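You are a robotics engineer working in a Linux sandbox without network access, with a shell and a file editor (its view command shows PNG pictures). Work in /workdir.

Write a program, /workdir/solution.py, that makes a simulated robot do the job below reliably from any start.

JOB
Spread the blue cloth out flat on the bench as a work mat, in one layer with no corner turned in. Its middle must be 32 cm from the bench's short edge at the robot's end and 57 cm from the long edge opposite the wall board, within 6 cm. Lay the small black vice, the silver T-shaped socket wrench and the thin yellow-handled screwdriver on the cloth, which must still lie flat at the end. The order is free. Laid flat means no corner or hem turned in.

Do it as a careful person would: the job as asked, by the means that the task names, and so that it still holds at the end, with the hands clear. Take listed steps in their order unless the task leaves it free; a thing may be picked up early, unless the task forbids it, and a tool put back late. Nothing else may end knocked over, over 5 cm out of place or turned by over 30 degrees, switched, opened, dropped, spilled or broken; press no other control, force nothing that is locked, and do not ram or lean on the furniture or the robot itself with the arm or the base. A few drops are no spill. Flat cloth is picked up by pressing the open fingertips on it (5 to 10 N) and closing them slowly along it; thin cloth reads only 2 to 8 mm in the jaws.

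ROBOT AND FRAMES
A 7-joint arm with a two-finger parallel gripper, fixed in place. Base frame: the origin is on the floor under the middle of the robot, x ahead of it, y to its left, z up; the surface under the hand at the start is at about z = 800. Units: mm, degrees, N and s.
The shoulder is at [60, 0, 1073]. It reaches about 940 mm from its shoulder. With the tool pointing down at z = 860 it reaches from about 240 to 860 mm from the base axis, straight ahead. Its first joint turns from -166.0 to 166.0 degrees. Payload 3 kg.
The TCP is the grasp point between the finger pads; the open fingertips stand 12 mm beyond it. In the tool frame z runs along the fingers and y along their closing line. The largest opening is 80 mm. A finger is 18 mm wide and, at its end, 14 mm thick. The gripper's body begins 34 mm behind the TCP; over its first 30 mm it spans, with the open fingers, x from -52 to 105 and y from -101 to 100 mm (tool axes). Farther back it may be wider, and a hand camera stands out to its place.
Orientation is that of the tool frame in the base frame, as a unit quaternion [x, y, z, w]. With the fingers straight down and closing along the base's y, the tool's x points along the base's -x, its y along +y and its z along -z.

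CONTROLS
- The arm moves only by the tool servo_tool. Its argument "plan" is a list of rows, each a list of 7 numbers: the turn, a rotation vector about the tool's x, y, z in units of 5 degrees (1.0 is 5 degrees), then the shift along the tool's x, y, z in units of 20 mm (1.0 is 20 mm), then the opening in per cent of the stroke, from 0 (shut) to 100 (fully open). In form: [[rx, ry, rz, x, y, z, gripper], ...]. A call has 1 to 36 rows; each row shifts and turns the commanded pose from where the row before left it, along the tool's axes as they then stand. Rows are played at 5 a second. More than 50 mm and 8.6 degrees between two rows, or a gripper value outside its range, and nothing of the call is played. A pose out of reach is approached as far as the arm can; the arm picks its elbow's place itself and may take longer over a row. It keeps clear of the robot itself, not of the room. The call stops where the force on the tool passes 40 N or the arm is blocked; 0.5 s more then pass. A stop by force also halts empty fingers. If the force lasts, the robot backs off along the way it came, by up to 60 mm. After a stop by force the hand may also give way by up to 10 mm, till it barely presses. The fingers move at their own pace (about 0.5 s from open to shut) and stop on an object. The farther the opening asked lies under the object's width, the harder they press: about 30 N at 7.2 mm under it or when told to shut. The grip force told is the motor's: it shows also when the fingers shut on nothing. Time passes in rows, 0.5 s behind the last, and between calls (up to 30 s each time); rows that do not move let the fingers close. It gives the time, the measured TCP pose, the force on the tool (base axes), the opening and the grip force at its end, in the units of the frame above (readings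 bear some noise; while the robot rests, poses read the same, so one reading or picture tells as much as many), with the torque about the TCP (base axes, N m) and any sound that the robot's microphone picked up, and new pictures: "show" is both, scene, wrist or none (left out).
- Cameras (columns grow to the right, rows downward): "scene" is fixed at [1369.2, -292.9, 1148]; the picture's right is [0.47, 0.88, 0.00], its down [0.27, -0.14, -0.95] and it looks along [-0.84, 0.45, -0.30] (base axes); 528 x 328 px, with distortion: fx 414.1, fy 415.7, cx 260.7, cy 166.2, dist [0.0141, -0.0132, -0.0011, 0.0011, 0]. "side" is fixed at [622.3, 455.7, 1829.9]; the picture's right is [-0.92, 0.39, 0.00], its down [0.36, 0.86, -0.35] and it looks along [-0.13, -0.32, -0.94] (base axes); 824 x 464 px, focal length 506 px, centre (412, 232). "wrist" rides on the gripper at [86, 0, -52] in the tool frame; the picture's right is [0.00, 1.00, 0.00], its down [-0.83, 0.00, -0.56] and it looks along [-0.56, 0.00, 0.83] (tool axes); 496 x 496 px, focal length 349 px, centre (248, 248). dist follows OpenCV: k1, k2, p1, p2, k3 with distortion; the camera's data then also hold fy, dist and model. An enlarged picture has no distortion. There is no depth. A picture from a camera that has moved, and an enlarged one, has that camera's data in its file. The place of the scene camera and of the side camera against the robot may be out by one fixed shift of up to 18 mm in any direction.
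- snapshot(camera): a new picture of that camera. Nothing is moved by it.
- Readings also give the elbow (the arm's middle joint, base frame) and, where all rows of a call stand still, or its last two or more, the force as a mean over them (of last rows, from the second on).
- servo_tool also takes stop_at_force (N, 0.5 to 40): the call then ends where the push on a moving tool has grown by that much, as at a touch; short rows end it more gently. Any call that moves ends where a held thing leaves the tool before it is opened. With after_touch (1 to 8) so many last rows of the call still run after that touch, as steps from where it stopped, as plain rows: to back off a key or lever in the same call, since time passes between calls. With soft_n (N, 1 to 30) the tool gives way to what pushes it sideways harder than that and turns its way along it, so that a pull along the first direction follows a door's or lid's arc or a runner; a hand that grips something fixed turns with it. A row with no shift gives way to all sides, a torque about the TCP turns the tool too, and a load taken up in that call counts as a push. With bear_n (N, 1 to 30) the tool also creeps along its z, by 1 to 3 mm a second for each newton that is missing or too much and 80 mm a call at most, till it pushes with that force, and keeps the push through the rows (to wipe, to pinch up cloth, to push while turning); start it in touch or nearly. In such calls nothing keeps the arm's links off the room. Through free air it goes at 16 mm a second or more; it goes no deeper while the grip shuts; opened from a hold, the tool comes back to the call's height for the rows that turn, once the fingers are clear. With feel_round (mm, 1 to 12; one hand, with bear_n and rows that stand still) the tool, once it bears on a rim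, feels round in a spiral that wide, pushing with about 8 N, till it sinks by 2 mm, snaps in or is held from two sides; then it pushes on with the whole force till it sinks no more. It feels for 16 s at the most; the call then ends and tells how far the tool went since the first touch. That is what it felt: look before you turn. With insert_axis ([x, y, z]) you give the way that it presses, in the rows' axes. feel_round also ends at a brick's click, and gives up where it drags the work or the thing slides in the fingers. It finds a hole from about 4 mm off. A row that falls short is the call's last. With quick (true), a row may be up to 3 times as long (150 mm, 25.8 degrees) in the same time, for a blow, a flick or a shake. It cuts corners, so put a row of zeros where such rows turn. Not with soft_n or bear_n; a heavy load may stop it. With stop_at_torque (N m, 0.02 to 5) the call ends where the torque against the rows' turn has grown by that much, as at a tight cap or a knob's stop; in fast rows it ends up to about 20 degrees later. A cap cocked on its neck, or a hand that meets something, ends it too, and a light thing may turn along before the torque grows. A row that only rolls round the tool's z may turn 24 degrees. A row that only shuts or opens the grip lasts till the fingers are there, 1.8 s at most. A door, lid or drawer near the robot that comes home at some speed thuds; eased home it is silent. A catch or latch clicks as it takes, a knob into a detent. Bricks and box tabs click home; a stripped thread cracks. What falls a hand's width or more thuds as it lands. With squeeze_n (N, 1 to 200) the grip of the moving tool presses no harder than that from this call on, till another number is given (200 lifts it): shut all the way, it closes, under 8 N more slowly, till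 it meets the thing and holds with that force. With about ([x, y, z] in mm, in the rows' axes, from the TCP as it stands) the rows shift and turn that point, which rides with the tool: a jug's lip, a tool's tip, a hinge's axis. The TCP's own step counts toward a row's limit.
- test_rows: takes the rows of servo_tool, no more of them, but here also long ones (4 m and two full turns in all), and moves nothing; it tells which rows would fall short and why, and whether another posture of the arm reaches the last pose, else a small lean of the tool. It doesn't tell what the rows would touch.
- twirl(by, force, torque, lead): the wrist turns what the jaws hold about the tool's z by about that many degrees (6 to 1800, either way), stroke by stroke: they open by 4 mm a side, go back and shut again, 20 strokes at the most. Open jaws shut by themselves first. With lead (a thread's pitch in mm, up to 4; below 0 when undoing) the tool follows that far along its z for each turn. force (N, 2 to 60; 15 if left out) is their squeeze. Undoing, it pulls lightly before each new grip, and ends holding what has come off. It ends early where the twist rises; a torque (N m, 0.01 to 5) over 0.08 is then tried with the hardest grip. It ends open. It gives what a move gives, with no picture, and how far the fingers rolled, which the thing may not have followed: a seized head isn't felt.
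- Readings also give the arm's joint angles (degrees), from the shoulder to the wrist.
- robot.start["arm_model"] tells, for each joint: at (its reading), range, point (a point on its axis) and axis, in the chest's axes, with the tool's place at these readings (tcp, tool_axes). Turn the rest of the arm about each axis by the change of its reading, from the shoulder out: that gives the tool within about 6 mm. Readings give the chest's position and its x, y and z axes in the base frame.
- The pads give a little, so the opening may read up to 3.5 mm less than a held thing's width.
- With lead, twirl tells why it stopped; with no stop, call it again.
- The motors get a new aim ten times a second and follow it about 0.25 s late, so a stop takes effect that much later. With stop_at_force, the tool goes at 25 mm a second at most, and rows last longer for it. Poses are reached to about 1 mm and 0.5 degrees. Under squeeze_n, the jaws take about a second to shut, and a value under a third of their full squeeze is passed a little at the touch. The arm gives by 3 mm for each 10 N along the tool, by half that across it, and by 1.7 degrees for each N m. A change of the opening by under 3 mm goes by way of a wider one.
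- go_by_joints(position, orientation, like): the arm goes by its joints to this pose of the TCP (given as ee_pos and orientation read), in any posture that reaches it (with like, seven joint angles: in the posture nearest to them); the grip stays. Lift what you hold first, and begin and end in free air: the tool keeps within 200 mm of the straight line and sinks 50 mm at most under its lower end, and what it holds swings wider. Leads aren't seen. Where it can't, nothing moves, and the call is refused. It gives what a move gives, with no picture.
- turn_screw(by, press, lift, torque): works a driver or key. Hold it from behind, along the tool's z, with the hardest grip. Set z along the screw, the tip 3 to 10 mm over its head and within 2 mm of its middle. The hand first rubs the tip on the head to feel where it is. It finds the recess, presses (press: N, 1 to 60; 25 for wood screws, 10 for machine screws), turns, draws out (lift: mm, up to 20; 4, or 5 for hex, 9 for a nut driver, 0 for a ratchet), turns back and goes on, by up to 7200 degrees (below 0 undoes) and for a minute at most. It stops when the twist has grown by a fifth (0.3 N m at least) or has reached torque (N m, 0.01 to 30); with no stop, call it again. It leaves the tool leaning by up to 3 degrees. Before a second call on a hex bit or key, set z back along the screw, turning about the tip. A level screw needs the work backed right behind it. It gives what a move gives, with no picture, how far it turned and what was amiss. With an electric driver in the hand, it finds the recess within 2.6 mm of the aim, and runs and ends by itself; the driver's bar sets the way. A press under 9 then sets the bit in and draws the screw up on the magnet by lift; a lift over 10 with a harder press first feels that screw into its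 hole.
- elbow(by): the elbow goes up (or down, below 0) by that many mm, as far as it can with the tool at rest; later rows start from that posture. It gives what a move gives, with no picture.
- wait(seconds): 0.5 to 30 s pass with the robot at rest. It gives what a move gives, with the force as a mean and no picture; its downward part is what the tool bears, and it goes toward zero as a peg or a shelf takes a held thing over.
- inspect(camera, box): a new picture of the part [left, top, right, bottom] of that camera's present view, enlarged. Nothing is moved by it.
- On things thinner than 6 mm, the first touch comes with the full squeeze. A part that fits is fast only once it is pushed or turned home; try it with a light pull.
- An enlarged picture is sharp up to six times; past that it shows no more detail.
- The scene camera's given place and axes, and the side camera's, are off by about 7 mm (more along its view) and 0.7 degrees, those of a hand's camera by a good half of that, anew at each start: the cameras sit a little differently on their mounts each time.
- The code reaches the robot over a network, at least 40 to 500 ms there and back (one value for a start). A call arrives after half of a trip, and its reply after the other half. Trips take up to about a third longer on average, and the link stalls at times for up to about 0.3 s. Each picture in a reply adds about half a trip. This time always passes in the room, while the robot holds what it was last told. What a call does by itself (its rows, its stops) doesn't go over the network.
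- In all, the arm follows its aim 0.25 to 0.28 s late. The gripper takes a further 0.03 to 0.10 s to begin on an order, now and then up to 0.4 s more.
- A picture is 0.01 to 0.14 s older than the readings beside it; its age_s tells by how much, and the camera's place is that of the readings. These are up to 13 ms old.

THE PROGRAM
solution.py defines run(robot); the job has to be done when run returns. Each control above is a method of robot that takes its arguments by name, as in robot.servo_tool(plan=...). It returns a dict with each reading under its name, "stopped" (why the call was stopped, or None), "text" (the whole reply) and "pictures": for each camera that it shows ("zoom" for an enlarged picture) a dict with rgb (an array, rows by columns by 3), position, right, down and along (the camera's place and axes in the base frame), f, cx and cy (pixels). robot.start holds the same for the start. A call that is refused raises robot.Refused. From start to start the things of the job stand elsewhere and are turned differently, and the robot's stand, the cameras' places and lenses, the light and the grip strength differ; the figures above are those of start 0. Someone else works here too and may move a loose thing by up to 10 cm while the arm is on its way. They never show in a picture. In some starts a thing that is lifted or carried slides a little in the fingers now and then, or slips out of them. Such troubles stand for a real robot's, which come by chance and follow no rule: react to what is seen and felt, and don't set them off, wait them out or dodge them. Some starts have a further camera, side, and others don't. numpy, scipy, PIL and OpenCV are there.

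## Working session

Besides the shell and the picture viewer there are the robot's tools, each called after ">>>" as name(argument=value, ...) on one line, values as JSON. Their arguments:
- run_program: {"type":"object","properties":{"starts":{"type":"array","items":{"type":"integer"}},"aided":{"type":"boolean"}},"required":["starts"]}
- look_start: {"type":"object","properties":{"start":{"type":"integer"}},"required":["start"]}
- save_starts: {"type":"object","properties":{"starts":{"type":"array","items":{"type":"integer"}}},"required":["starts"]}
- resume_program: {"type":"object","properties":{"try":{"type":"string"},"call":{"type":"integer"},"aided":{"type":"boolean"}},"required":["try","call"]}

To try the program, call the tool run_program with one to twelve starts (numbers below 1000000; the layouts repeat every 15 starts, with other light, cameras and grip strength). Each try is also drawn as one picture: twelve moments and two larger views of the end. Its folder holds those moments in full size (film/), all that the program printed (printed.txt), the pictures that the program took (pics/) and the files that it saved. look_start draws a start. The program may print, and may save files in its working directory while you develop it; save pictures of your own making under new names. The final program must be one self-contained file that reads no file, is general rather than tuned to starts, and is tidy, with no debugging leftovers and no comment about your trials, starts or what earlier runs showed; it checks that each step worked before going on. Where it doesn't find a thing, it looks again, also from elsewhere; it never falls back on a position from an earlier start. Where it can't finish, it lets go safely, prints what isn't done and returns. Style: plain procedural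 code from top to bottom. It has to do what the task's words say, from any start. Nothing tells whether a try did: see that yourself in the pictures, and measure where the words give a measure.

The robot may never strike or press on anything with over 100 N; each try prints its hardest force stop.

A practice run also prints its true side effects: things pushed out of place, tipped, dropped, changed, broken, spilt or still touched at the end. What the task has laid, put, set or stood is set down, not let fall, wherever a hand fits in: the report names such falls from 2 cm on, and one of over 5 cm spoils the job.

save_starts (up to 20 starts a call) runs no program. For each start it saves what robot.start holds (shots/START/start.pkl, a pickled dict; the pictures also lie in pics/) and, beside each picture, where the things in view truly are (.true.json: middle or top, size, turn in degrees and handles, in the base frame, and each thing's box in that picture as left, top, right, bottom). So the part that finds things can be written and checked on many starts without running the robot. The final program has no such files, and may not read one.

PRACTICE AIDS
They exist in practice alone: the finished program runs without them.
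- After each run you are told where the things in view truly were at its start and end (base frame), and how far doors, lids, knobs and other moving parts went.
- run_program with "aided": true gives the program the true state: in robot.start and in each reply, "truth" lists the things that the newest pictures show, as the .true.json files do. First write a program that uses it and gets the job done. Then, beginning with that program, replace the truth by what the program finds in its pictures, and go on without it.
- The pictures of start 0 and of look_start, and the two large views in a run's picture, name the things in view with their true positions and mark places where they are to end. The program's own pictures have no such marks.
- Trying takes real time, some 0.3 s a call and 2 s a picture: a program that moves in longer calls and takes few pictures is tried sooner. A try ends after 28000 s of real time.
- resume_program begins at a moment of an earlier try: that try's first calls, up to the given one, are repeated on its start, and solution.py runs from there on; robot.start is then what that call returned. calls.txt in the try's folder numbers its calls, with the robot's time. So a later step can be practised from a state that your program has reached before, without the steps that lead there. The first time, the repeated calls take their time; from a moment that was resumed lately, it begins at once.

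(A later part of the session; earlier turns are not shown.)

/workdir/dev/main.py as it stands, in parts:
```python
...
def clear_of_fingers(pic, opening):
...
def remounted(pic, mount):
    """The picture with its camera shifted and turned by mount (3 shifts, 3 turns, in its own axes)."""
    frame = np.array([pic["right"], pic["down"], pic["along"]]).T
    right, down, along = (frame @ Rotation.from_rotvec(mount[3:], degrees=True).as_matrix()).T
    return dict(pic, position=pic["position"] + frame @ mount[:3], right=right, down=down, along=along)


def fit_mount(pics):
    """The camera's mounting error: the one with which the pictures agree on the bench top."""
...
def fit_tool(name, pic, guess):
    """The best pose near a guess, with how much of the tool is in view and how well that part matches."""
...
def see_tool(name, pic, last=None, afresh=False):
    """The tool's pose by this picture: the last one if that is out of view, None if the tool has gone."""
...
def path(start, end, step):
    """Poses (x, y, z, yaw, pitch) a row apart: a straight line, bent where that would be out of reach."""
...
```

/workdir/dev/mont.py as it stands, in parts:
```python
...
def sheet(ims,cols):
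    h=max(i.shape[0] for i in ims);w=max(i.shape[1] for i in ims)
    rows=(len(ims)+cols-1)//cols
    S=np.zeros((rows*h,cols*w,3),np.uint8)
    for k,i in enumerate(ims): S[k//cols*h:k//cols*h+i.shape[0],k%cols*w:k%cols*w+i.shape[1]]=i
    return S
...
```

>>> run_program(starts=[115,116,117,118,119,120,121,122,123,124,125,126])

```text
start 115: the program ran to its end; ended at 174 s after 56 calls; force stops 0; side effects: none; picture: runs/015_start115/film.png
truly, at the start (base frame, mm): microfibre cloth middle [-7.0, 597.0, 803.0]; bench left side top [417.0, 417.0, 800.0], turned 45.0 degrees; stump vice middle [462.0, 255.0, 808.0], turned -10.0 degrees; combination wrench middle [625.0, 434.0, 807.0], turned 51.0 degrees; tuning screwdriver middle [699.0, 390.0, 803.0], turned 40.0 degrees; stump vice spindle middle [492.0, 285.0, 808.0], slid to 0.0 (shut 0.0, open 12.0); stump vice thumb screw middle [514.0, 281.0, 808.0], turned to -0.0 degrees (shut -3600.0, open 0.0); packing leaflet middle [403.0, 148.0, 800.0]; thick round file middle [590.0, 216.0, 803.0], turned 48.0 degrees
truly, at the end (base frame, mm): microfibre cloth middle [389.0, 412.0, 803.0]; bench left side top [417.0, 417.0, 800.0], turned 45.0 degrees; stump vice middle [377.0, 467.0, 812.0], turned 39.0 degrees; combination wrench middle [426.0, 373.0, 811.0], turned 45.0 degrees; tuning screwdriver middle [394.0, 403.0, 808.0], turned 33.0 degrees; stump vice spindle middle [375.0, 509.0, 812.0], slid to -0.0 (shut 0.0, open 12.0); stump vice thumb screw middle [392.0, 523.0, 812.0], turned to -0.0 degrees (shut -3600.0, open 0.0); thick round file middle [590.0, 216.0, 803.0], turned 48.0 degrees; packing leaflet middle [403.0, 148.0, 800.0]
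truly, parts that move: stump vice spindle slides from 0 (shut) to 12 (open) mm: 0 at the start, 0 to 0 on the way, -0 at the end; stump vice thumb screw turns from -3600 (shut) to 0 (open) degrees: -0 at the start, -0 to -0 on the way, -0 at the end
Done: the cloth lies flat, 29 mm from its place, with the three tools on it.

start 116: the program ran to its end; ended at 165 s after 44 calls; force stops 0; side effects: none; picture: runs/015_start116/film.png
truly, at the start (base frame, mm): microfibre cloth middle [64.0, 597.0, 803.0]; bench left side top [488.0, 417.0, 800.0], turned 45.0 degrees; stump vice middle [619.0, 295.0, 808.0], turned 11.0 degrees; combination wrench middle [696.0, 434.0, 807.0], turned 51.0 degrees; tuning screwdriver middle [770.0, 390.0, 803.0], turned 40.0 degrees
truly, at the end (base frame, mm): microfibre cloth middle [464.0, 411.0, 803.0]; bench left side top [488.0, 417.0, 800.0], turned 45.0 degrees; stump vice middle [453.0, 468.0, 812.0], turned 39.0 degrees; combination wrench middle [501.0, 370.0, 811.0], turned 45.0 degrees; tuning screwdriver middle [770.0, 390.0, 803.0], turned 40.0 degrees; stump vice thumb screw middle [467.0, 524.0, 812.0], turned to -0.0 degrees (shut -3600.0, open 0.0); stump vice spindle middle [450.0, 510.0, 812.0], slid to 0.0 (shut 0.0, open 12.0); air filter clip middle [642.0, 843.0, 824.0], slid to -0.0 (shut 0.0, open 4.0); wrench clip middle [755.0, 795.0, 825.0], slid to -0.0 (shut 0.0, open 4.0); fore nut near clip middle [688.0, 849.0, 822.0], slid to -0.0 (shut 0.0, open 4.0); fore nut far clip middle [675.0, 862.0, 822.0], slid to -0.0 (shut 0.0, open 4.0); rear nut far clip middle [645.0, 892.0, 822.0], slid to -0.0 (shut 0.0, open 4.0)
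truly, parts that move: stump vice spindle slides from 0 (shut) to 12 (open) mm: 0 at the start, 0 to 0 on the way, 0 at the end; stump vice thumb screw turns from -3600 (shut) to 0 (open) degrees: -0 at the start, -0 to -0 on the way, -0 at the end; fore nut near clip slides from 0 (shut) to 4 (open) mm: -0 at the start, -0 to -0 on the way, -0 at the end; screwdriver clip slides from 0 (shut) to 4 (open) mm: -0 at the start, -0 to -0 on the way, -0 at the end; air filter clip slides from 0 (shut) to 4 (open) mm: -0 at the start, -0 to -0 on the way, -0 at the end; wrench clip slides from 0 (shut) to 4 (open) mm: -0 at the start, -0 to -0 on the way, -0 at the end; fore nut far clip slides from 0 (shut) to 4 (open) mm: -0 at the start, -0 to -0 on the way, -0 at the end; rear nut near clip slides from 0 (shut) to 4 (open) mm: -0 at the start, -0 to -0 on the way, -0 at the end
Not finished: the screwdriver is out of reach; the screwdriver is not on the cloth.

start 117: the program ran to its end; ended at 222 s after 70 calls; force stops 0; side effects: none; picture: runs/015_start117/film.png
truly, at the start (base frame, mm): microfibre cloth middle [99.0, 632.0, 803.0]; bench left side top [523.0, 452.0, 800.0], turned 45.0 degrees; stump vice middle [479.0, 375.0, 808.0], turned -33.0 degrees; combination wrench middle [731.0, 469.0, 807.0], turned 51.0 degrees; tuning screwdriver middle [805.0, 425.0, 803.0], turned 40.0 degrees
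truly, at the end (base frame, mm): microfibre cloth middle [498.0, 444.0, 803.0]; bench left side top [523.0, 452.0, 800.0], turned 45.0 degrees; stump vice middle [486.0, 500.0, 812.0], turned 39.0 degrees; combination wrench middle [535.0, 403.0, 811.0], turned 46.0 degrees; tuning screwdriver middle [507.0, 433.0, 808.0], turned 37.0 degrees; stump vice spindle middle [484.0, 542.0, 812.0], slid to 0.0 (shut 0.0, open 12.0); stump vice thumb screw middle [501.0, 556.0, 812.0], turned to -0.0 degrees (shut -3600.0, open 0.0); packing leaflet middle [509.0, 184.0, 800.0]; thick round file middle [696.0, 252.0, 803.0], turned 48.0 degrees
truly, parts that move: stump vice spindle slides from 0 (shut) to 12 (open) mm: 0 at the start, 0 to 0 on the way, 0 at the end; stump vice thumb screw turns from -3600 (shut) to 0 (open) degrees: -0 at the start, -0 to -0 on the way, -0 at the end; fore nut near clip slides from 0 (shut) to 4 (open) mm: -0 at the start, -0 to -0 on the way, -0 at the end; fore nut far clip slides from 0 (shut) to 4 (open) mm: -0 at the start, -0 to -0 on the way, -0 at the end
Done: the cloth lies flat, 27 mm from its place, with the three tools on it.

start 118: the program ran to its end; ended at 182 s after 56 calls; force stops 0; side effects: none; picture: runs/015_start118/film.png
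truly, at the start (base frame, mm): microfibre cloth middle [28.0, 562.0, 803.0]; bench left side top [453.0, 382.0, 800.0], turned 45.0 degrees; stump vice middle [507.0, 248.0, 808.0], turned 50.0 degrees; combination wrench middle [660.0, 399.0, 807.0], turned 51.0 degrees; tuning screwdriver middle [735.0, 354.0, 803.0], turned 40.0 degrees; stump vice spindle middle [497.0, 289.0, 808.0], slid to 0.0 (shut 0.0, open 12.0); stump vice thumb screw middle [511.0, 306.0, 808.0], turned to -0.0 degrees (shut -3600.0, open 0.0); packing leaflet middle [438.0, 113.0, 800.0]; thick round file middle [625.0, 181.0, 803.0], turned 48.0 degrees
truly, at the end (base frame, mm): microfibre cloth middle [433.0, 403.0, 803.0]; bench left side top [453.0, 382.0, 800.0], turned 45.0 degrees; stump vice middle [422.0, 460.0, 812.0], turned 42.0 degrees; combination wrench middle [471.0, 359.0, 811.0], turned 45.0 degrees; tuning screwdriver middle [440.0, 393.0, 808.0], turned 32.0 degrees; stump vice spindle middle [418.0, 502.0, 812.0], slid to 0.0 (shut 0.0, open 12.0); stump vice thumb screw middle [435.0, 517.0, 812.0], turned to 0.0 degrees (shut -3600.0, open 0.0); thick round file middle [625.0, 181.0, 803.0], turned 48.0 degrees; packing leaflet middle [438.0, 113.0, 800.0]
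truly, parts that move: stump vice spindle slides from 0 (shut) to 12 (open) mm: 0 at the start, 0 to 0 on the way, 0 at the end; stump vice thumb screw turns from -3600 (shut) to 0 (open) degrees: -0 at the start, -0 to -0 on the way, 0 at the end
Done: the cloth lies flat, 27 mm from its place, with the three tools on it.

start 119: the program ran to its end; ended at 228 s after 81 calls; force stops 0; side effects: none; picture: runs/015_start119/film.png
truly, at the start (base frame, mm): microfibre cloth middle [28.0, 562.0, 803.0]; bench left side top [453.0, 382.0, 800.0], turned 45.0 degrees; stump vice middle [479.0, 250.0, 808.0], turned 28.0 degrees; combination wrench middle [660.0, 399.0, 807.0], turned 51.0 degrees; tuning screwdriver middle [735.0, 355.0, 803.0], turned 40.0 degrees; packing leaflet middle [438.0, 113.0, 800.0]; stump vice spindle middle [485.0, 292.0, 808.0], slid to 0.0 (shut 0.0, open 12.0); thick round file middle [625.0, 181.0, 803.0], turned 48.0 degrees; stump vice thumb screw middle [505.0, 302.0, 808.0], turned to -0.0 degrees (shut -3600.0, open 0.0)
truly, at the end (base frame, mm): microfibre cloth middle [426.0, 373.0, 803.0]; bench left side top [453.0, 382.0, 800.0], turned 45.0 degrees; stump vice middle [414.0, 430.0, 812.0], turned 42.0 degrees; combination wrench middle [463.0, 332.0, 811.0], turned 45.0 degrees; tuning screwdriver middle [428.0, 360.0, 808.0], turned 34.0 degrees; stump vice spindle middle [410.0, 472.0, 813.0], slid to 0.0 (shut 0.0, open 12.0); stump vice thumb screw middle [427.0, 486.0, 812.0], turned to 0.0 degrees (shut -3600.0, open 0.0); thick round file middle [625.0, 181.0, 803.0], turned 48.0 degrees; packing leaflet middle [438.0, 113.0, 800.0]
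truly, parts that move: stump vice spindle slides from 0 (shut) to 12 (open) mm: 0 at the start, 0 to 0 on the way, 0 at the end; stump vice thumb screw turns from -3600 (shut) to 0 (open) degrees: -0 at the start, -0 to -0 on the way, 0 at the end; fore nut near clip slides from 0 (shut) to 4 (open) mm: -0 at the start, -0 to -0 on the way, -0 at the end
Done: the cloth lies flat, 28 mm from its place, with the three tools on it.

start 120: the program ran to its end; ended at 528 s after 189 calls; force stops 0; side effects: none; picture: runs/015_start120/film.png
truly, at the start (base frame, mm): microfibre cloth middle [467.0, 477.0, 803.0]; bench left side top [640.0, 50.0, 800.0], turned 0.0 degrees; stump vice middle [629.0, -144.0, 808.0], turned -74.0 degrees; combination wrench middle [799.0, -85.0, 807.0], turned 6.0 degrees; tuning screwdriver middle [820.0, -169.0, 803.0], turned -5.0 degrees; packing leaflet middle [440.0, -130.0, 800.0]; thick round file middle [620.0, -214.0, 803.0], turned 3.0 degrees; stump vice spindle middle [669.0, -158.0, 808.0], slid to 0.0 (shut 0.0, open 12.0); stump vice thumb screw middle [675.0, -180.0, 808.0], turned to -0.0 degrees (shut -3600.0, open 0.0)
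truly, at the end (base frame, mm): microfibre cloth middle [616.0, 62.0, 803.0]; bench left side top [640.0, 50.0, 800.0], turned 0.0 degrees; stump vice middle [651.0, 111.0, 812.0], turned -5.0 degrees; combination wrench middle [617.0, 7.0, 811.0], turned 0.0 degrees; tuning screwdriver middle [610.0, 54.0, 808.0], turned -12.0 degrees; stump vice spindle middle [679.0, 142.0, 813.0], slid to 0.0 (shut 0.0, open 12.0); stump vice thumb screw middle [701.0, 140.0, 812.0], turned to -0.0 degrees (shut -3600.0, open 0.0); thick round file middle [620.0, -214.0, 803.0], turned 3.0 degrees; packing leaflet middle [440.0, -130.0, 800.0]
truly, parts that move: stump vice spindle slides from 0 (shut) to 12 (open) mm: 0 at the start, 0 to 0 on the way, 0 at the end; stump vice thumb screw turns from -3600 (shut) to 0 (open) degrees: -0 at the start, -0 to -0 on the way, -0 at the end; fore nut near clip slides from 0 (shut) to 4 (open) mm: -0 at the start, -0 to -0 on the way, -0 at the end
Done: the cloth lies flat, 26 mm from its place, with the three tools on it.

start 121: the program ran to its end; ended at 195 s after 56 calls; force stops 0; side effects: none; picture: runs/015_start121/film.png
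truly, at the start (base frame, mm): microfibre cloth middle [-7.0, 597.0, 803.0]; bench left side top [417.0, 417.0, 800.0], turned 45.0 degrees; stump vice middle [494.0, 244.0, 808.0], turned 82.0 degrees; combination wrench middle [625.0, 434.0, 807.0], turned 51.0 degrees; tuning screwdriver middle [699.0, 390.0, 803.0], turned 40.0 degrees
truly, at the end (base frame, mm): microfibre cloth middle [392.0, 410.0, 803.0]; bench left side top [417.0, 417.0, 800.0], turned 45.0 degrees; stump vice middle [379.0, 465.0, 812.0], turned 39.0 degrees; combination wrench middle [431.0, 371.0, 811.0], turned 45.0 degrees; tuning screwdriver middle [396.0, 399.0, 808.0], turned 33.0 degrees; stump vice spindle middle [377.0, 507.0, 812.0], slid to 0.0 (shut 0.0, open 12.0); stump vice thumb screw middle [395.0, 521.0, 812.0], turned to -0.0 degrees (shut -3600.0, open 0.0); thick round file middle [590.0, 216.0, 803.0], turned 48.0 degrees; packing leaflet middle [403.0, 148.0, 800.0]
truly, parts that move: stump vice thumb screw turns from -3600 (shut) to 0 (open) degrees: -0 at the start, -0 to -0 on the way, -0 at the end; stump vice spindle slides from 0 (shut) to 12 (open) mm: 0 at the start, 0 to 0 on the way, 0 at the end; fore nut far clip slides from 0 (shut) to 4 (open) mm: -0 at the start, -0 to -0 on the way, -0 at the end
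Done: the cloth lies flat, 27 mm from its place, with the three tools on it.

start 122: the program ran to its end; ended at 210 s after 70 calls; force stops 0; side effects: none; picture: runs/015_start122/film.png
truly, at the start (base frame, mm): microfibre cloth middle [-7.0, 597.0, 803.0]; bench left side top [417.0, 417.0, 800.0], turned 45.0 degrees; stump vice middle [428.0, 370.0, 808.0], turned 40.0 degrees; combination wrench middle [625.0, 434.0, 807.0], turned 51.0 degrees; tuning screwdriver middle [699.0, 390.0, 803.0], turned 40.0 degrees; stump vice spindle middle [425.0, 412.0, 808.0], slid to 0.0 (shut 0.0, open 12.0); stump vice thumb screw middle [442.0, 426.0, 808.0], turned to -0.0 degrees (shut -3600.0, open 0.0)
truly, at the end (base frame, mm): microfibre cloth middle [393.0, 409.0, 803.0]; bench left side top [417.0, 417.0, 800.0], turned 45.0 degrees; stump vice middle [382.0, 467.0, 812.0], turned 42.0 degrees; combination wrench middle [433.0, 369.0, 811.0], turned 45.0 degrees; tuning screwdriver middle [395.0, 395.0, 808.0], turned 32.0 degrees; stump vice spindle middle [378.0, 509.0, 812.0], slid to 0.0 (shut 0.0, open 12.0); stump vice thumb screw middle [394.0, 524.0, 812.0], turned to -0.0 degrees (shut -3600.0, open 0.0); thick round file middle [590.0, 216.0, 803.0], turned 48.0 degrees; packing leaflet middle [403.0, 148.0, 800.0]
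truly, parts that move: stump vice spindle slides from 0 (shut) to 12 (open) mm: 0 at the start, 0 to 0 on the way, 0 at the end; stump vice thumb screw turns from -3600 (shut) to 0 (open) degrees: -0 at the start, -0 to -0 on the way, -0 at the end
Done: the cloth lies flat, 26 mm from its place, with the three tools on it.

start 123: the program ran to its end; ended at 239 s after 79 calls; force stops 0; side effects: none; picture: runs/015_start123/film.png
truly, at the start (base frame, mm): microfibre cloth middle [99.0, 632.0, 803.0]; bench left side top [523.0, 453.0, 800.0], turned 45.0 degrees; stump vice middle [577.0, 321.0, 808.0], turned 92.0 degrees; combination wrench middle [731.0, 469.0, 807.0], turned 51.0 degrees; tuning screwdriver middle [805.0, 425.0, 803.0], turned 40.0 degrees; packing leaflet middle [509.0, 184.0, 800.0]; stump vice spindle middle [542.0, 345.0, 808.0], slid to 0.0 (shut 0.0, open 12.0); stump vice thumb screw middle [541.0, 367.0, 808.0], turned to -0.0 degrees (shut -3600.0, open 0.0); thick round file middle [696.0, 252.0, 803.0], turned 48.0 degrees
truly, at the end (base frame, mm): microfibre cloth middle [499.0, 447.0, 803.0]; bench left side top [523.0, 453.0, 800.0], turned 45.0 degrees; stump vice middle [491.0, 506.0, 812.0], turned 45.0 degrees; combination wrench middle [538.0, 405.0, 811.0], turned 46.0 degrees; tuning screwdriver middle [504.0, 436.0, 808.0], turned 34.0 degrees; stump vice spindle middle [485.0, 548.0, 812.0], slid to 0.0 (shut 0.0, open 12.0); stump vice thumb screw middle [500.0, 563.0, 812.0], turned to -0.0 degrees (shut -3600.0, open 0.0); packing leaflet middle [509.0, 184.0, 800.0]; thick round file middle [696.0, 252.0, 803.0], turned 48.0 degrees
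truly, parts that move: stump vice spindle slides from 0 (shut) to 12 (open) mm: 0 at the start, 0 to 0 on the way, 0 at the end; stump vice thumb screw turns from -3600 (shut) to 0 (open) degrees: -0 at the start, -0 to -0 on the way, -0 at the end; fore nut far clip slides from 0 (shut) to 4 (open) mm: -0 at the start, -0 to -0 on the way, -0 at the end
Done: the cloth lies flat, 24 mm from its place, with the three tools on it.

start 124: the program ran to its end; ended at 208 s after 65 calls; force stops 0; side effects: none; picture: runs/015_start124/film.png
truly, at the start (base frame, mm): microfibre cloth middle [28.0, 632.0, 803.0]; bench left side top [453.0, 453.0, 800.0], turned 45.0 degrees; stump vice middle [488.0, 309.0, 808.0], turned 25.0 degrees; combination wrench middle [660.0, 469.0, 807.0], turned 51.0 degrees; tuning screwdriver middle [735.0, 425.0, 803.0], turned 40.0 degrees; stump vice spindle middle [496.0, 350.0, 808.0], slid to 0.0 (shut 0.0, open 12.0); stump vice thumb screw middle [516.0, 360.0, 808.0], turned to -0.0 degrees (shut -3600.0, open 0.0); packing leaflet middle [438.0, 184.0, 800.0]; thick round file middle [625.0, 252.0, 803.0], turned 48.0 degrees
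truly, at the end (base frame, mm): microfibre cloth middle [424.0, 442.0, 803.0]; bench left side top [453.0, 453.0, 800.0], turned 45.0 degrees; stump vice middle [413.0, 499.0, 812.0], turned 42.0 degrees; combination wrench middle [461.0, 402.0, 811.0], turned 45.0 degrees; tuning screwdriver middle [430.0, 433.0, 808.0], turned 36.0 degrees; stump vice spindle middle [409.0, 541.0, 813.0], slid to 0.0 (shut 0.0, open 12.0); stump vice thumb screw middle [425.0, 555.0, 812.0], turned to -0.0 degrees (shut -3600.0, open 0.0); thick round file middle [625.0, 252.0, 803.0], turned 48.0 degrees; packing leaflet middle [438.0, 184.0, 800.0]
truly, parts that move: stump vice spindle slides from 0 (shut) to 12 (open) mm: 0 at the start, 0 to 0 on the way, 0 at the end; stump vice thumb screw turns from -3600 (shut) to 0 (open) degrees: -0 at the start, -0 to -0 on the way, -0 at the end
Done: the cloth lies flat, 31 mm from its place, with the three tools on it.

start 125: the program ran to its end; ended at 221 s after 78 calls; force stops 0; side effects: none; picture: runs/015_start125/film.png
truly, at the start (base frame, mm): microfibre cloth middle [597.0, 7.0, 803.0]; bench left side top [417.0, -417.0, 800.0], turned -45.0 degrees; stump vice middle [360.0, -495.0, 808.0], turned -18.0 degrees; combination wrench middle [434.0, -625.0, 807.0], turned -39.0 degrees; tuning screwdriver middle [390.0, -699.0, 803.0], turned -50.0 degrees; packing leaflet middle [148.0, -403.0, 800.0]; thick round file middle [216.0, -590.0, 803.0], turned -42.0 degrees; stump vice spindle middle [394.0, -470.0, 808.0], slid to 0.0 (shut 0.0, open 12.0); stump vice thumb screw middle [415.0, -477.0, 808.0], turned to -0.0 degrees (shut -3600.0, open 0.0)
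truly, at the end (base frame, mm): microfibre cloth middle [409.0, -391.0, 803.0]; bench left side top [417.0, -417.0, 800.0], turned -45.0 degrees; stump vice middle [464.0, -381.0, 812.0], turned -49.0 degrees; combination wrench middle [368.0, -430.0, 811.0], turned -46.0 degrees; tuning screwdriver middle [396.0, -396.0, 808.0], turned -57.0 degrees; stump vice spindle middle [506.0, -378.0, 812.0], slid to 0.0 (shut 0.0, open 12.0); stump vice thumb screw middle [521.0, -394.0, 812.0], turned to -0.0 degrees (shut -3600.0, open 0.0); thick round file middle [216.0, -590.0, 803.0], turned -42.0 degrees; packing leaflet middle [148.0, -403.0, 800.0]
truly, parts that move: stump vice spindle slides from 0 (shut) to 12 (open) mm: 0 at the start, 0 to 0 on the way, 0 at the end; stump vice thumb screw turns from -3600 (shut) to 0 (open) degrees: -0 at the start, -0 to -0 on the way, -0 at the end; air filter clip slides from 0 (shut) to 4 (open) mm: -0 at the start, -0 to -0 on the way, -0 at the end; fore nut near clip slides from 0 (shut) to 4 (open) mm: -0 at the start, -0 to -0 on the way, -0 at the end; fore nut far clip slides from 0 (shut) to 4 (open) mm: -0 at the start, -0 to -0 on the way, -0 at the end
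Done: the cloth lies flat, 28 mm from its place, with the three tools on it.

start 126: the program ran to its end; ended at 237 s after 78 calls; force stops 0; side effects: none; picture: runs/015_start126/film.png
truly, at the start (base frame, mm): microfibre cloth middle [28.0, 703.0, 803.0]; bench left side top [453.0, 523.0, 800.0], turned 45.0 degrees; stump vice middle [484.0, 385.0, 808.0], turned -12.0 degrees; combination wrench middle [660.0, 540.0, 807.0], turned 51.0 degrees; tuning screwdriver middle [735.0, 496.0, 803.0], turned 40.0 degrees; packing leaflet middle [438.0, 255.0, 800.0]
truly, at the end (base frame, mm): microfibre cloth middle [424.0, 518.0, 803.0]; bench left side top [453.0, 523.0, 800.0], turned 45.0 degrees; stump vice middle [412.0, 576.0, 812.0], turned 42.0 degrees; combination wrench middle [459.0, 478.0, 811.0], turned 45.0 degrees; tuning screwdriver middle [423.0, 510.0, 808.0], turned 32.0 degrees; stump vice spindle middle [408.0, 618.0, 812.0], slid to 0.0 (shut 0.0, open 12.0); stump vice thumb screw middle [424.0, 633.0, 812.0], turned to -0.0 degrees (shut -3600.0, open 0.0); packing leaflet middle [438.0, 255.0, 800.0]; thick round file middle [625.0, 322.0, 803.0], turned 48.0 degrees
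truly, parts that move: stump vice spindle slides from 0 (shut) to 12 (open) mm: 0 at the start, 0 to 0 on the way, 0 at the end; stump vice thumb screw turns from -3600 (shut) to 0 (open) degrees: -0 at the start, -0 to -0 on the way, -0 at the end; fore nut far clip slides from 0 (shut) to 4 (open) mm: -0 at the start, -0 to -0 on the way, -0 at the end
Done: the cloth lies flat, 28 mm from its place, with the three tools on it.
```

```bash
cd /workdir; ls runs/015_start116 runs/015_start116/pics; cat runs/015_start116/calls.txt | cut -c1-200 | tail -25
```

```text
runs/015_start116:
calls.txt
film
film.png
pics
printed.txt
solution.py

runs/015_start116/pics:
000_scene.json
000_scene.png
000_side.json
000_side.png
000_wrist.json
000_wrist.png
001_wrist.json
001_wrist.png
002_wrist.json
002_wrist.png
004_wrist.json
004_wrist.png
005_wrist.json
005_wrist.png
007_wrist.json
007_wrist.png
008_wrist.json
008_wrist.png
010_wrist.json
010_wrist.png
012_wrist.json
012_wrist.png
014_wrist.json
014_wrist.png
017_wrist.json
017_wrist.png
021_wrist.json
021_wrist.png
022_wrist.json
022_wrist.png
028_wrist.json
028_wrist.png
040_wrist.json
040_wrist.png
042_wrist.json
042_wrist.png
048_wrist.json
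048_wrist.png
059_wrist.json
059_wrist.png
060_wrist.json
060_wrist.png
062_wrist.json
062_wrist.png
20 97.2 s servo_tool
21 98.7 s servo_tool
22 99.7 s servo_tool
23 102.4 s servo_tool
24 103.6 s servo_tool
25 108.2 s servo_tool
26 109.7 s servo_tool
27 111.1 s servo_tool
28 114.8 s servo_tool
29 121.8 s servo_tool
30 126.2 s servo_tool
31 127.3 s servo_tool
32 132.1 s servo_tool
33 133.2 s servo_tool
34 134.9 s servo_tool
35 136.4 s servo_tool
36 137.4 s servo_tool
37 139.7 s servo_tool
38 140.7 s servo_tool
39 145.1 s servo_tool
40 146.6 s servo_tool
41 148.0 s servo_tool
42 153.9 s servo_tool
43 160.9 s servo_tool
44 164.9 s servo_tool
```

View /workdir/runs/015_start116/film.png

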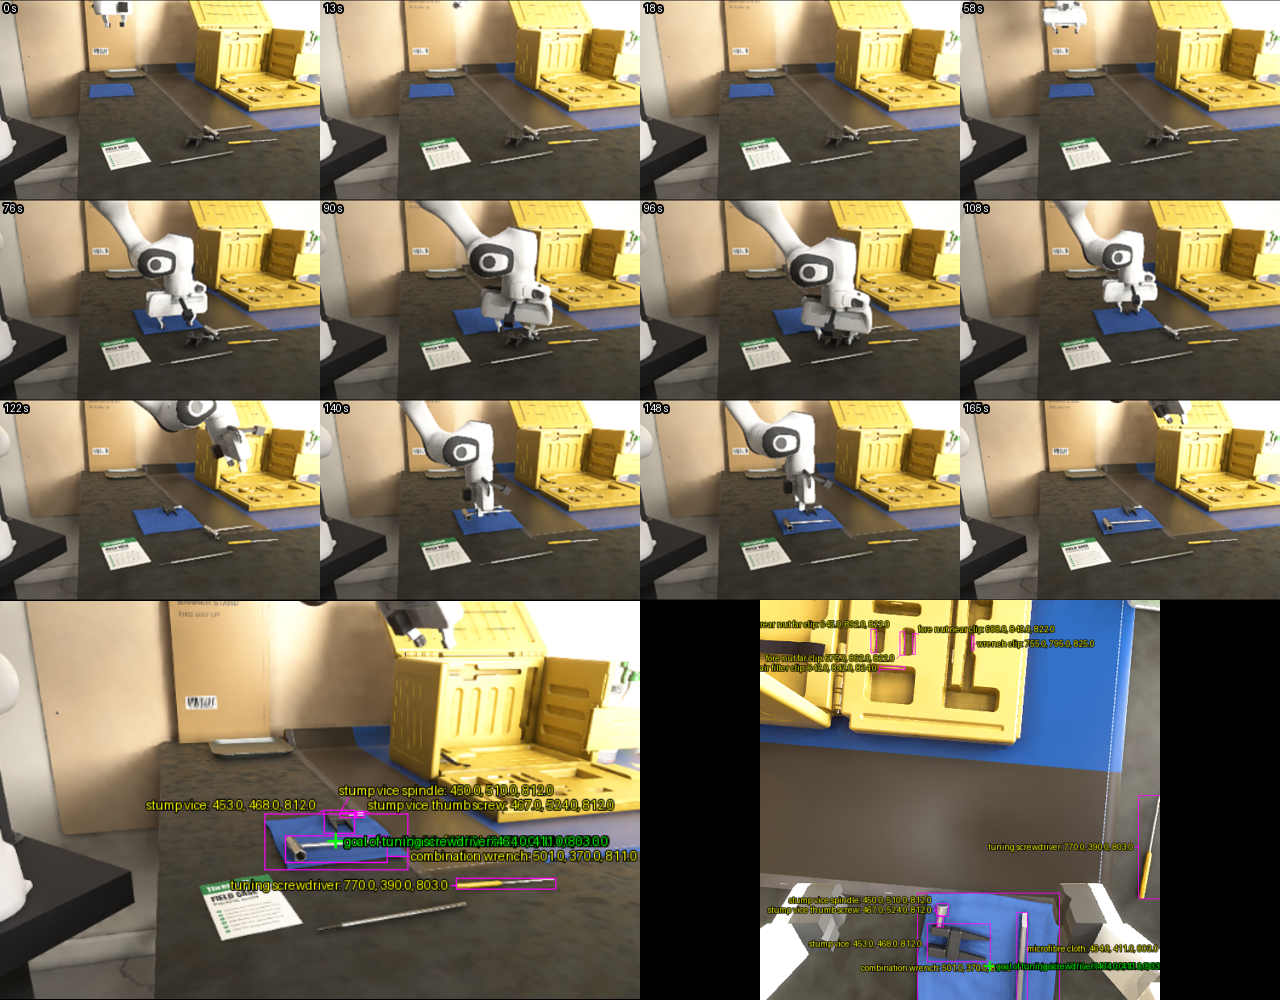

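View /workdir/runs/015_start120/film.png

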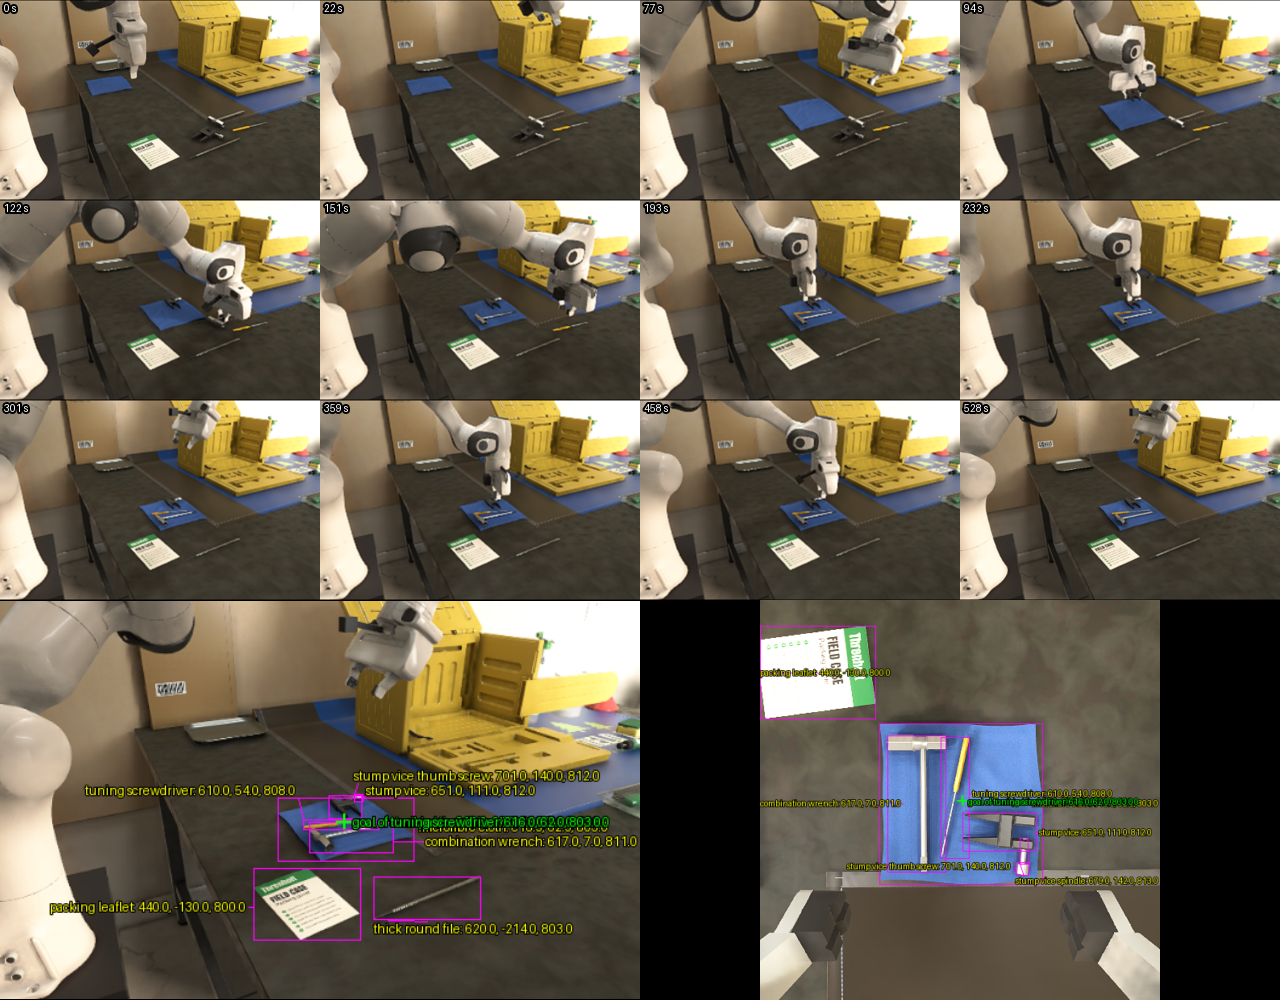

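```bash
cd /workdir; ls dev; cat dev/mont.py; cat runs/015_start116/pics/060_wrist.json; ls runs/015_start120/pics | grep png | tr '\n' ' '
python - <<'E'
import cv2,sys,glob
sys.path.insert(0,'/workdir/dev')
from mont import sheet
ims=[]
for k in '004 005 007 008 040 059 060 062'.split():
    im=cv2.imread(f'/workdir/runs/015_start116/pics/{k}_wrist.png'); cv2.putText(im,k,(5,20),0,0.6,(0,255,0),2); ims.append(im)
cv2.imwrite('/workdir/dev/o.png',sheet(ims,4))
E
```

```text
aided.py
base.py
build.sh
cal.py
cal2.py
e1.py
e2.py
ev1.py
ev2.py
ev3.py
ev4.py
ev5.py
last.py
layout.py
m_scene0.png
m_scene1.png
m_side0.png
m_side1.png
m_side2.png
m_wrist0.png
m_wrist1.png
main.py
main_v0.py
main_v1.py
mont.py
o.png
o1.py
o2.py
o3.py
pics.py
rep.sh
stage.py
stage_keys.py
t1.py
util.py
v1.py
vis.py
wrap.py
x1.py
import pickle,numpy as np,cv2,sys,json
def sheet(ims,cols):
    h=max(i.shape[0] for i in ims);w=max(i.shape[1] for i in ims)
    rows=(len(ims)+cols-1)//cols
    S=np.zeros((rows*h,cols*w,3),np.uint8)
    for k,i in enumerate(ims): S[k//cols*h:k//cols*h+i.shape[0],k%cols*w:k%cols*w+i.shape[1]]=i
    return S
if __name__=='__main__':
  for cam,cols in (('side',2),('scene',3),('wrist',4)):
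    ims=[]
    for s in range(15):
        d=pickle.load(open(f'shots/{s}/start.pkl','rb'))
        if cam not in d['pictures']: continue
        im=d['pictures'][cam]['rgb'][:,:,::-1].copy()
        cv2.putText(im,str(s),(5,25),0,0.9,(0,255,0),2); ims.append(im)
    n={'side':6,'scene':9,'wrist':8}[cam]
    for j in range(0,len(ims),n): cv2.imwrite(f'dev/m_{cam}{j//n}.png',sheet(ims[j:j+n],cols))
  for s in range(15):
    d=pickle.load(open(f'shots/{s}/start.pkl','rb'))
    print(s,d['ee_pos'],d['orientation'],d['chest position'],{c:(p['rgb'].shape,p['position'].tolist(),p['f']) for c,p in d['pictures'].items()})
    seen={}
    for c in d['pictures']:
        for t in json.load(open(f'shots/{s}/pics/000_{c}.true.json'))['things']:
            t.pop('box',None); seen[t['name']]=t
    for t in seen.values(): print('    ',t)
{"position": [657.4, 710.6, 1098.5], "right": [0.7673, -0.6413, 0.0019], "down": [-0.6413, -0.7673, 0.0077], "along": [-0.0035, -0.0071, -1.0], "f": 349.1, "cx": 248.0, "cy": 248.0, "age_s": 0.075}000_scene.png 000_side.png 000_wrist.png 001_wrist.png 002_wrist.png 003_wrist.png 005_wrist.png 006_wrist.png 008_wrist.png 009_wrist.png 011_wrist.png 013_wrist.png 015_wrist.png 020_wrist.png 021_wrist.png 027_wrist.png 040_wrist.png 042_wrist.png 047_wrist.png 058_wrist.png 059_wrist.png 061_wrist.png 066_wrist.png 077_wrist.png 078_wrist.png 080_wrist.png 085_wrist.png 095_wrist.png 097_wrist.png 098_wrist.png 103_wrist.png 113_wrist.png 114_wrist.png 115_wrist.png 120_wrist.png 130_wrist.png 132_wrist.png 133_wrist.png 138_wrist.png 148_wrist.png 149_wrist.png 150_wrist.png 156_wrist.png 158_wrist.png 159_wrist.png 165_wrist.png 167_wrist.png 168_wrist.png 169_wrist.png 174_wrist.png 183_wrist.png 185_wrist.png 190_wrist.png 192_wrist.png 193_wrist.png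 199_wrist.png 201_wrist.png 202_wrist.png 206_wrist.png 216_wrist.png 217_wrist.png 218_wrist.png 224_wrist.png 226_wrist.png 
```

View /workdir/dev/o.png

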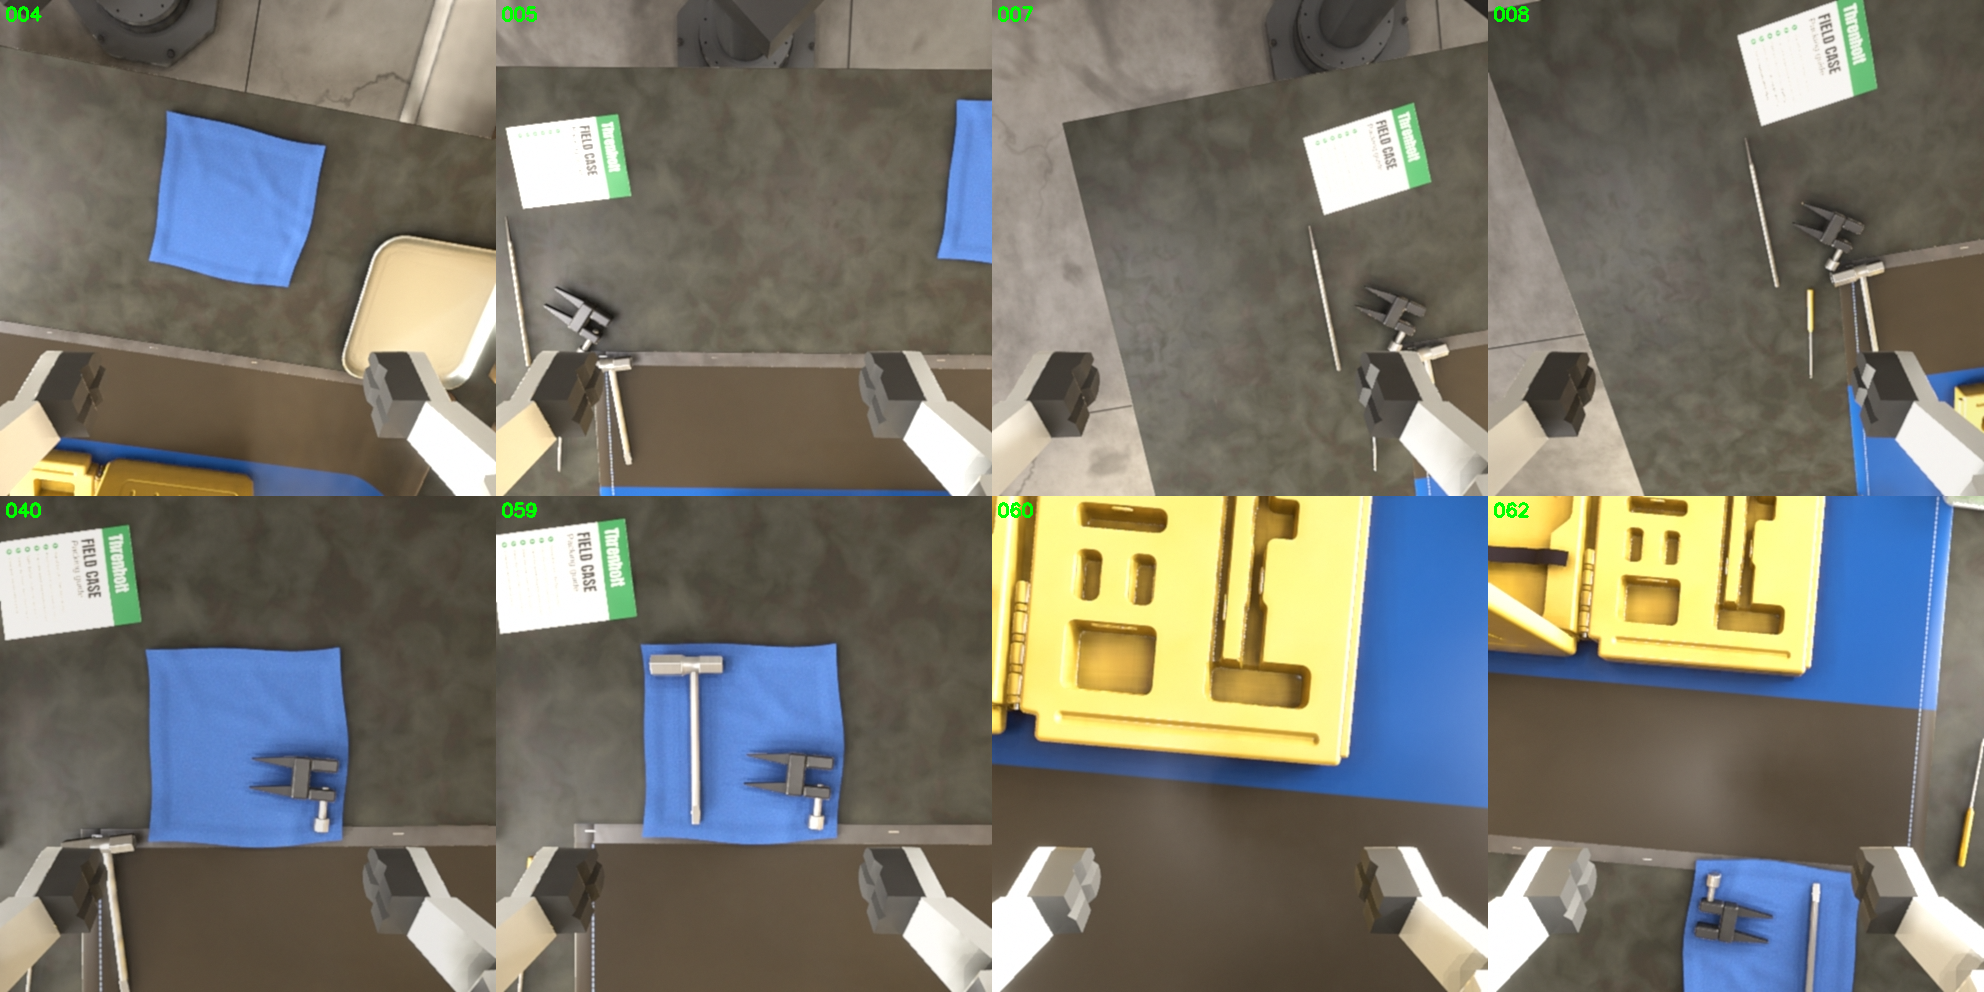

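```bash
cd /workdir; cat > dev/off.py <<'E'
"""offline helpers for unaided runs"""
import json,glob,sys,cv2,numpy as np,importlib
sys.path.insert(0,'/workdir/dev')
import main as M
def load(run,k,width=80):
    p=f'/workdir/runs/{run}/pics/{k}_wrist'
    d={a:(np.array(b,float) if isinstance(b,list) else b) for a,b in json.load(open(p+'.json')).items()}
    d['rgb']=cv2.imread(p+'.png')[:,:,::-1].copy()
    d['clear']=M.clear_of_fingers(d,width); d['k']=k
    return d
def keys(run): return sorted(f.split('/')[-1][:3] for f in glob.glob(f'/workdir/runs/{run}/pics/*_wrist.png'))[1:]
def pics(run):
    P=[load(run,k) for k in keys(run)]
    n=next(i for i,p in enumerate(P) if i>=5 and (i+1==len(P) or P[i+1]['position'][2]<1200))+1
    m=M.fit_mount(P[:n])
    return [M.remounted(p,m) for p in P],n
def s(f): return None if f is None else '(%.0f,%.0f) y%.0f seen %.2f out %.2f paint %.2f weak %.2f'%(*f['xy'],f['yaw'],f['seen'],f['outline'],f['paint'],f['weakest'])
E
python - <<'E'
import sys; sys.path.insert(0,'/workdir/dev')
from off import *
P,n=pics('015_start116'); print(n)
for p in P:
    if p['position'][2]<1000: continue
    t=M.fit_tool('screwdriver',p,dict(xy=np.array([770,390.]),yaw=40))
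    print(p['k'],p['position'].round(),'TRUE',s(t) if t['seen']>0.3 else '-', '| SEEN', s(M.see_tool('screwdriver',p)))
E
```

```text
7
001 [  75.  399. 1203.] TRUE - | SEEN None
002 [ 221.  436. 1305.] TRUE - | SEEN None
004 [ -12.  522. 1274.] TRUE - | SEEN None
005 [ 334.  341. 1274.] TRUE - | SEEN None
007 [ 605.   35. 1277.] TRUE - | SEEN None
008 [ 583.  121. 1273.] TRUE (768,390) y38 seen 1.00 out 0.75 paint 0.81 weak 0.65 | SEEN (768,390) y38 seen 1.00 out 0.75 paint 0.81 weak 0.66
010 [ 616.  413. 1276.] TRUE (769,391) y38 seen 1.00 out 0.73 paint 0.89 weak 0.68 | SEEN (655,710) y133 seen 1.00 out 0.81 paint 0.87 weak 0.74
012 [  57.  590. 1176.] TRUE - | SEEN None
021 [ 460.  407. 1176.] TRUE (769,390) y37 seen 0.87 out 0.80 paint 0.94 weak 0.73 | SEEN None
022 [ 617.  292. 1107.] TRUE (769,390) y40 seen 0.48 out 0.84 paint 0.96 weak 0.85 | SEEN None
040 [ 459.  411. 1176.] TRUE - | SEEN None
042 [ 737.  466. 1103.] TRUE (770,392) y38 seen 1.00 out 0.79 paint 0.91 weak 0.70 | SEEN (770,392) y38 seen 1.00 out 0.79 paint 0.91 weak 0.70
059 [ 460.  414. 1174.] TRUE - | SEEN None
060 [ 662.  708. 1103.] TRUE - | SEEN None
062 [ 594.  631. 1234.] TRUE (770,392) y39 seen 0.68 out 0.81 paint 0.84 weak 0.74 | SEEN (653,705) y135 seen 1.00 out 0.84 paint 0.67 weak 0.74
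```

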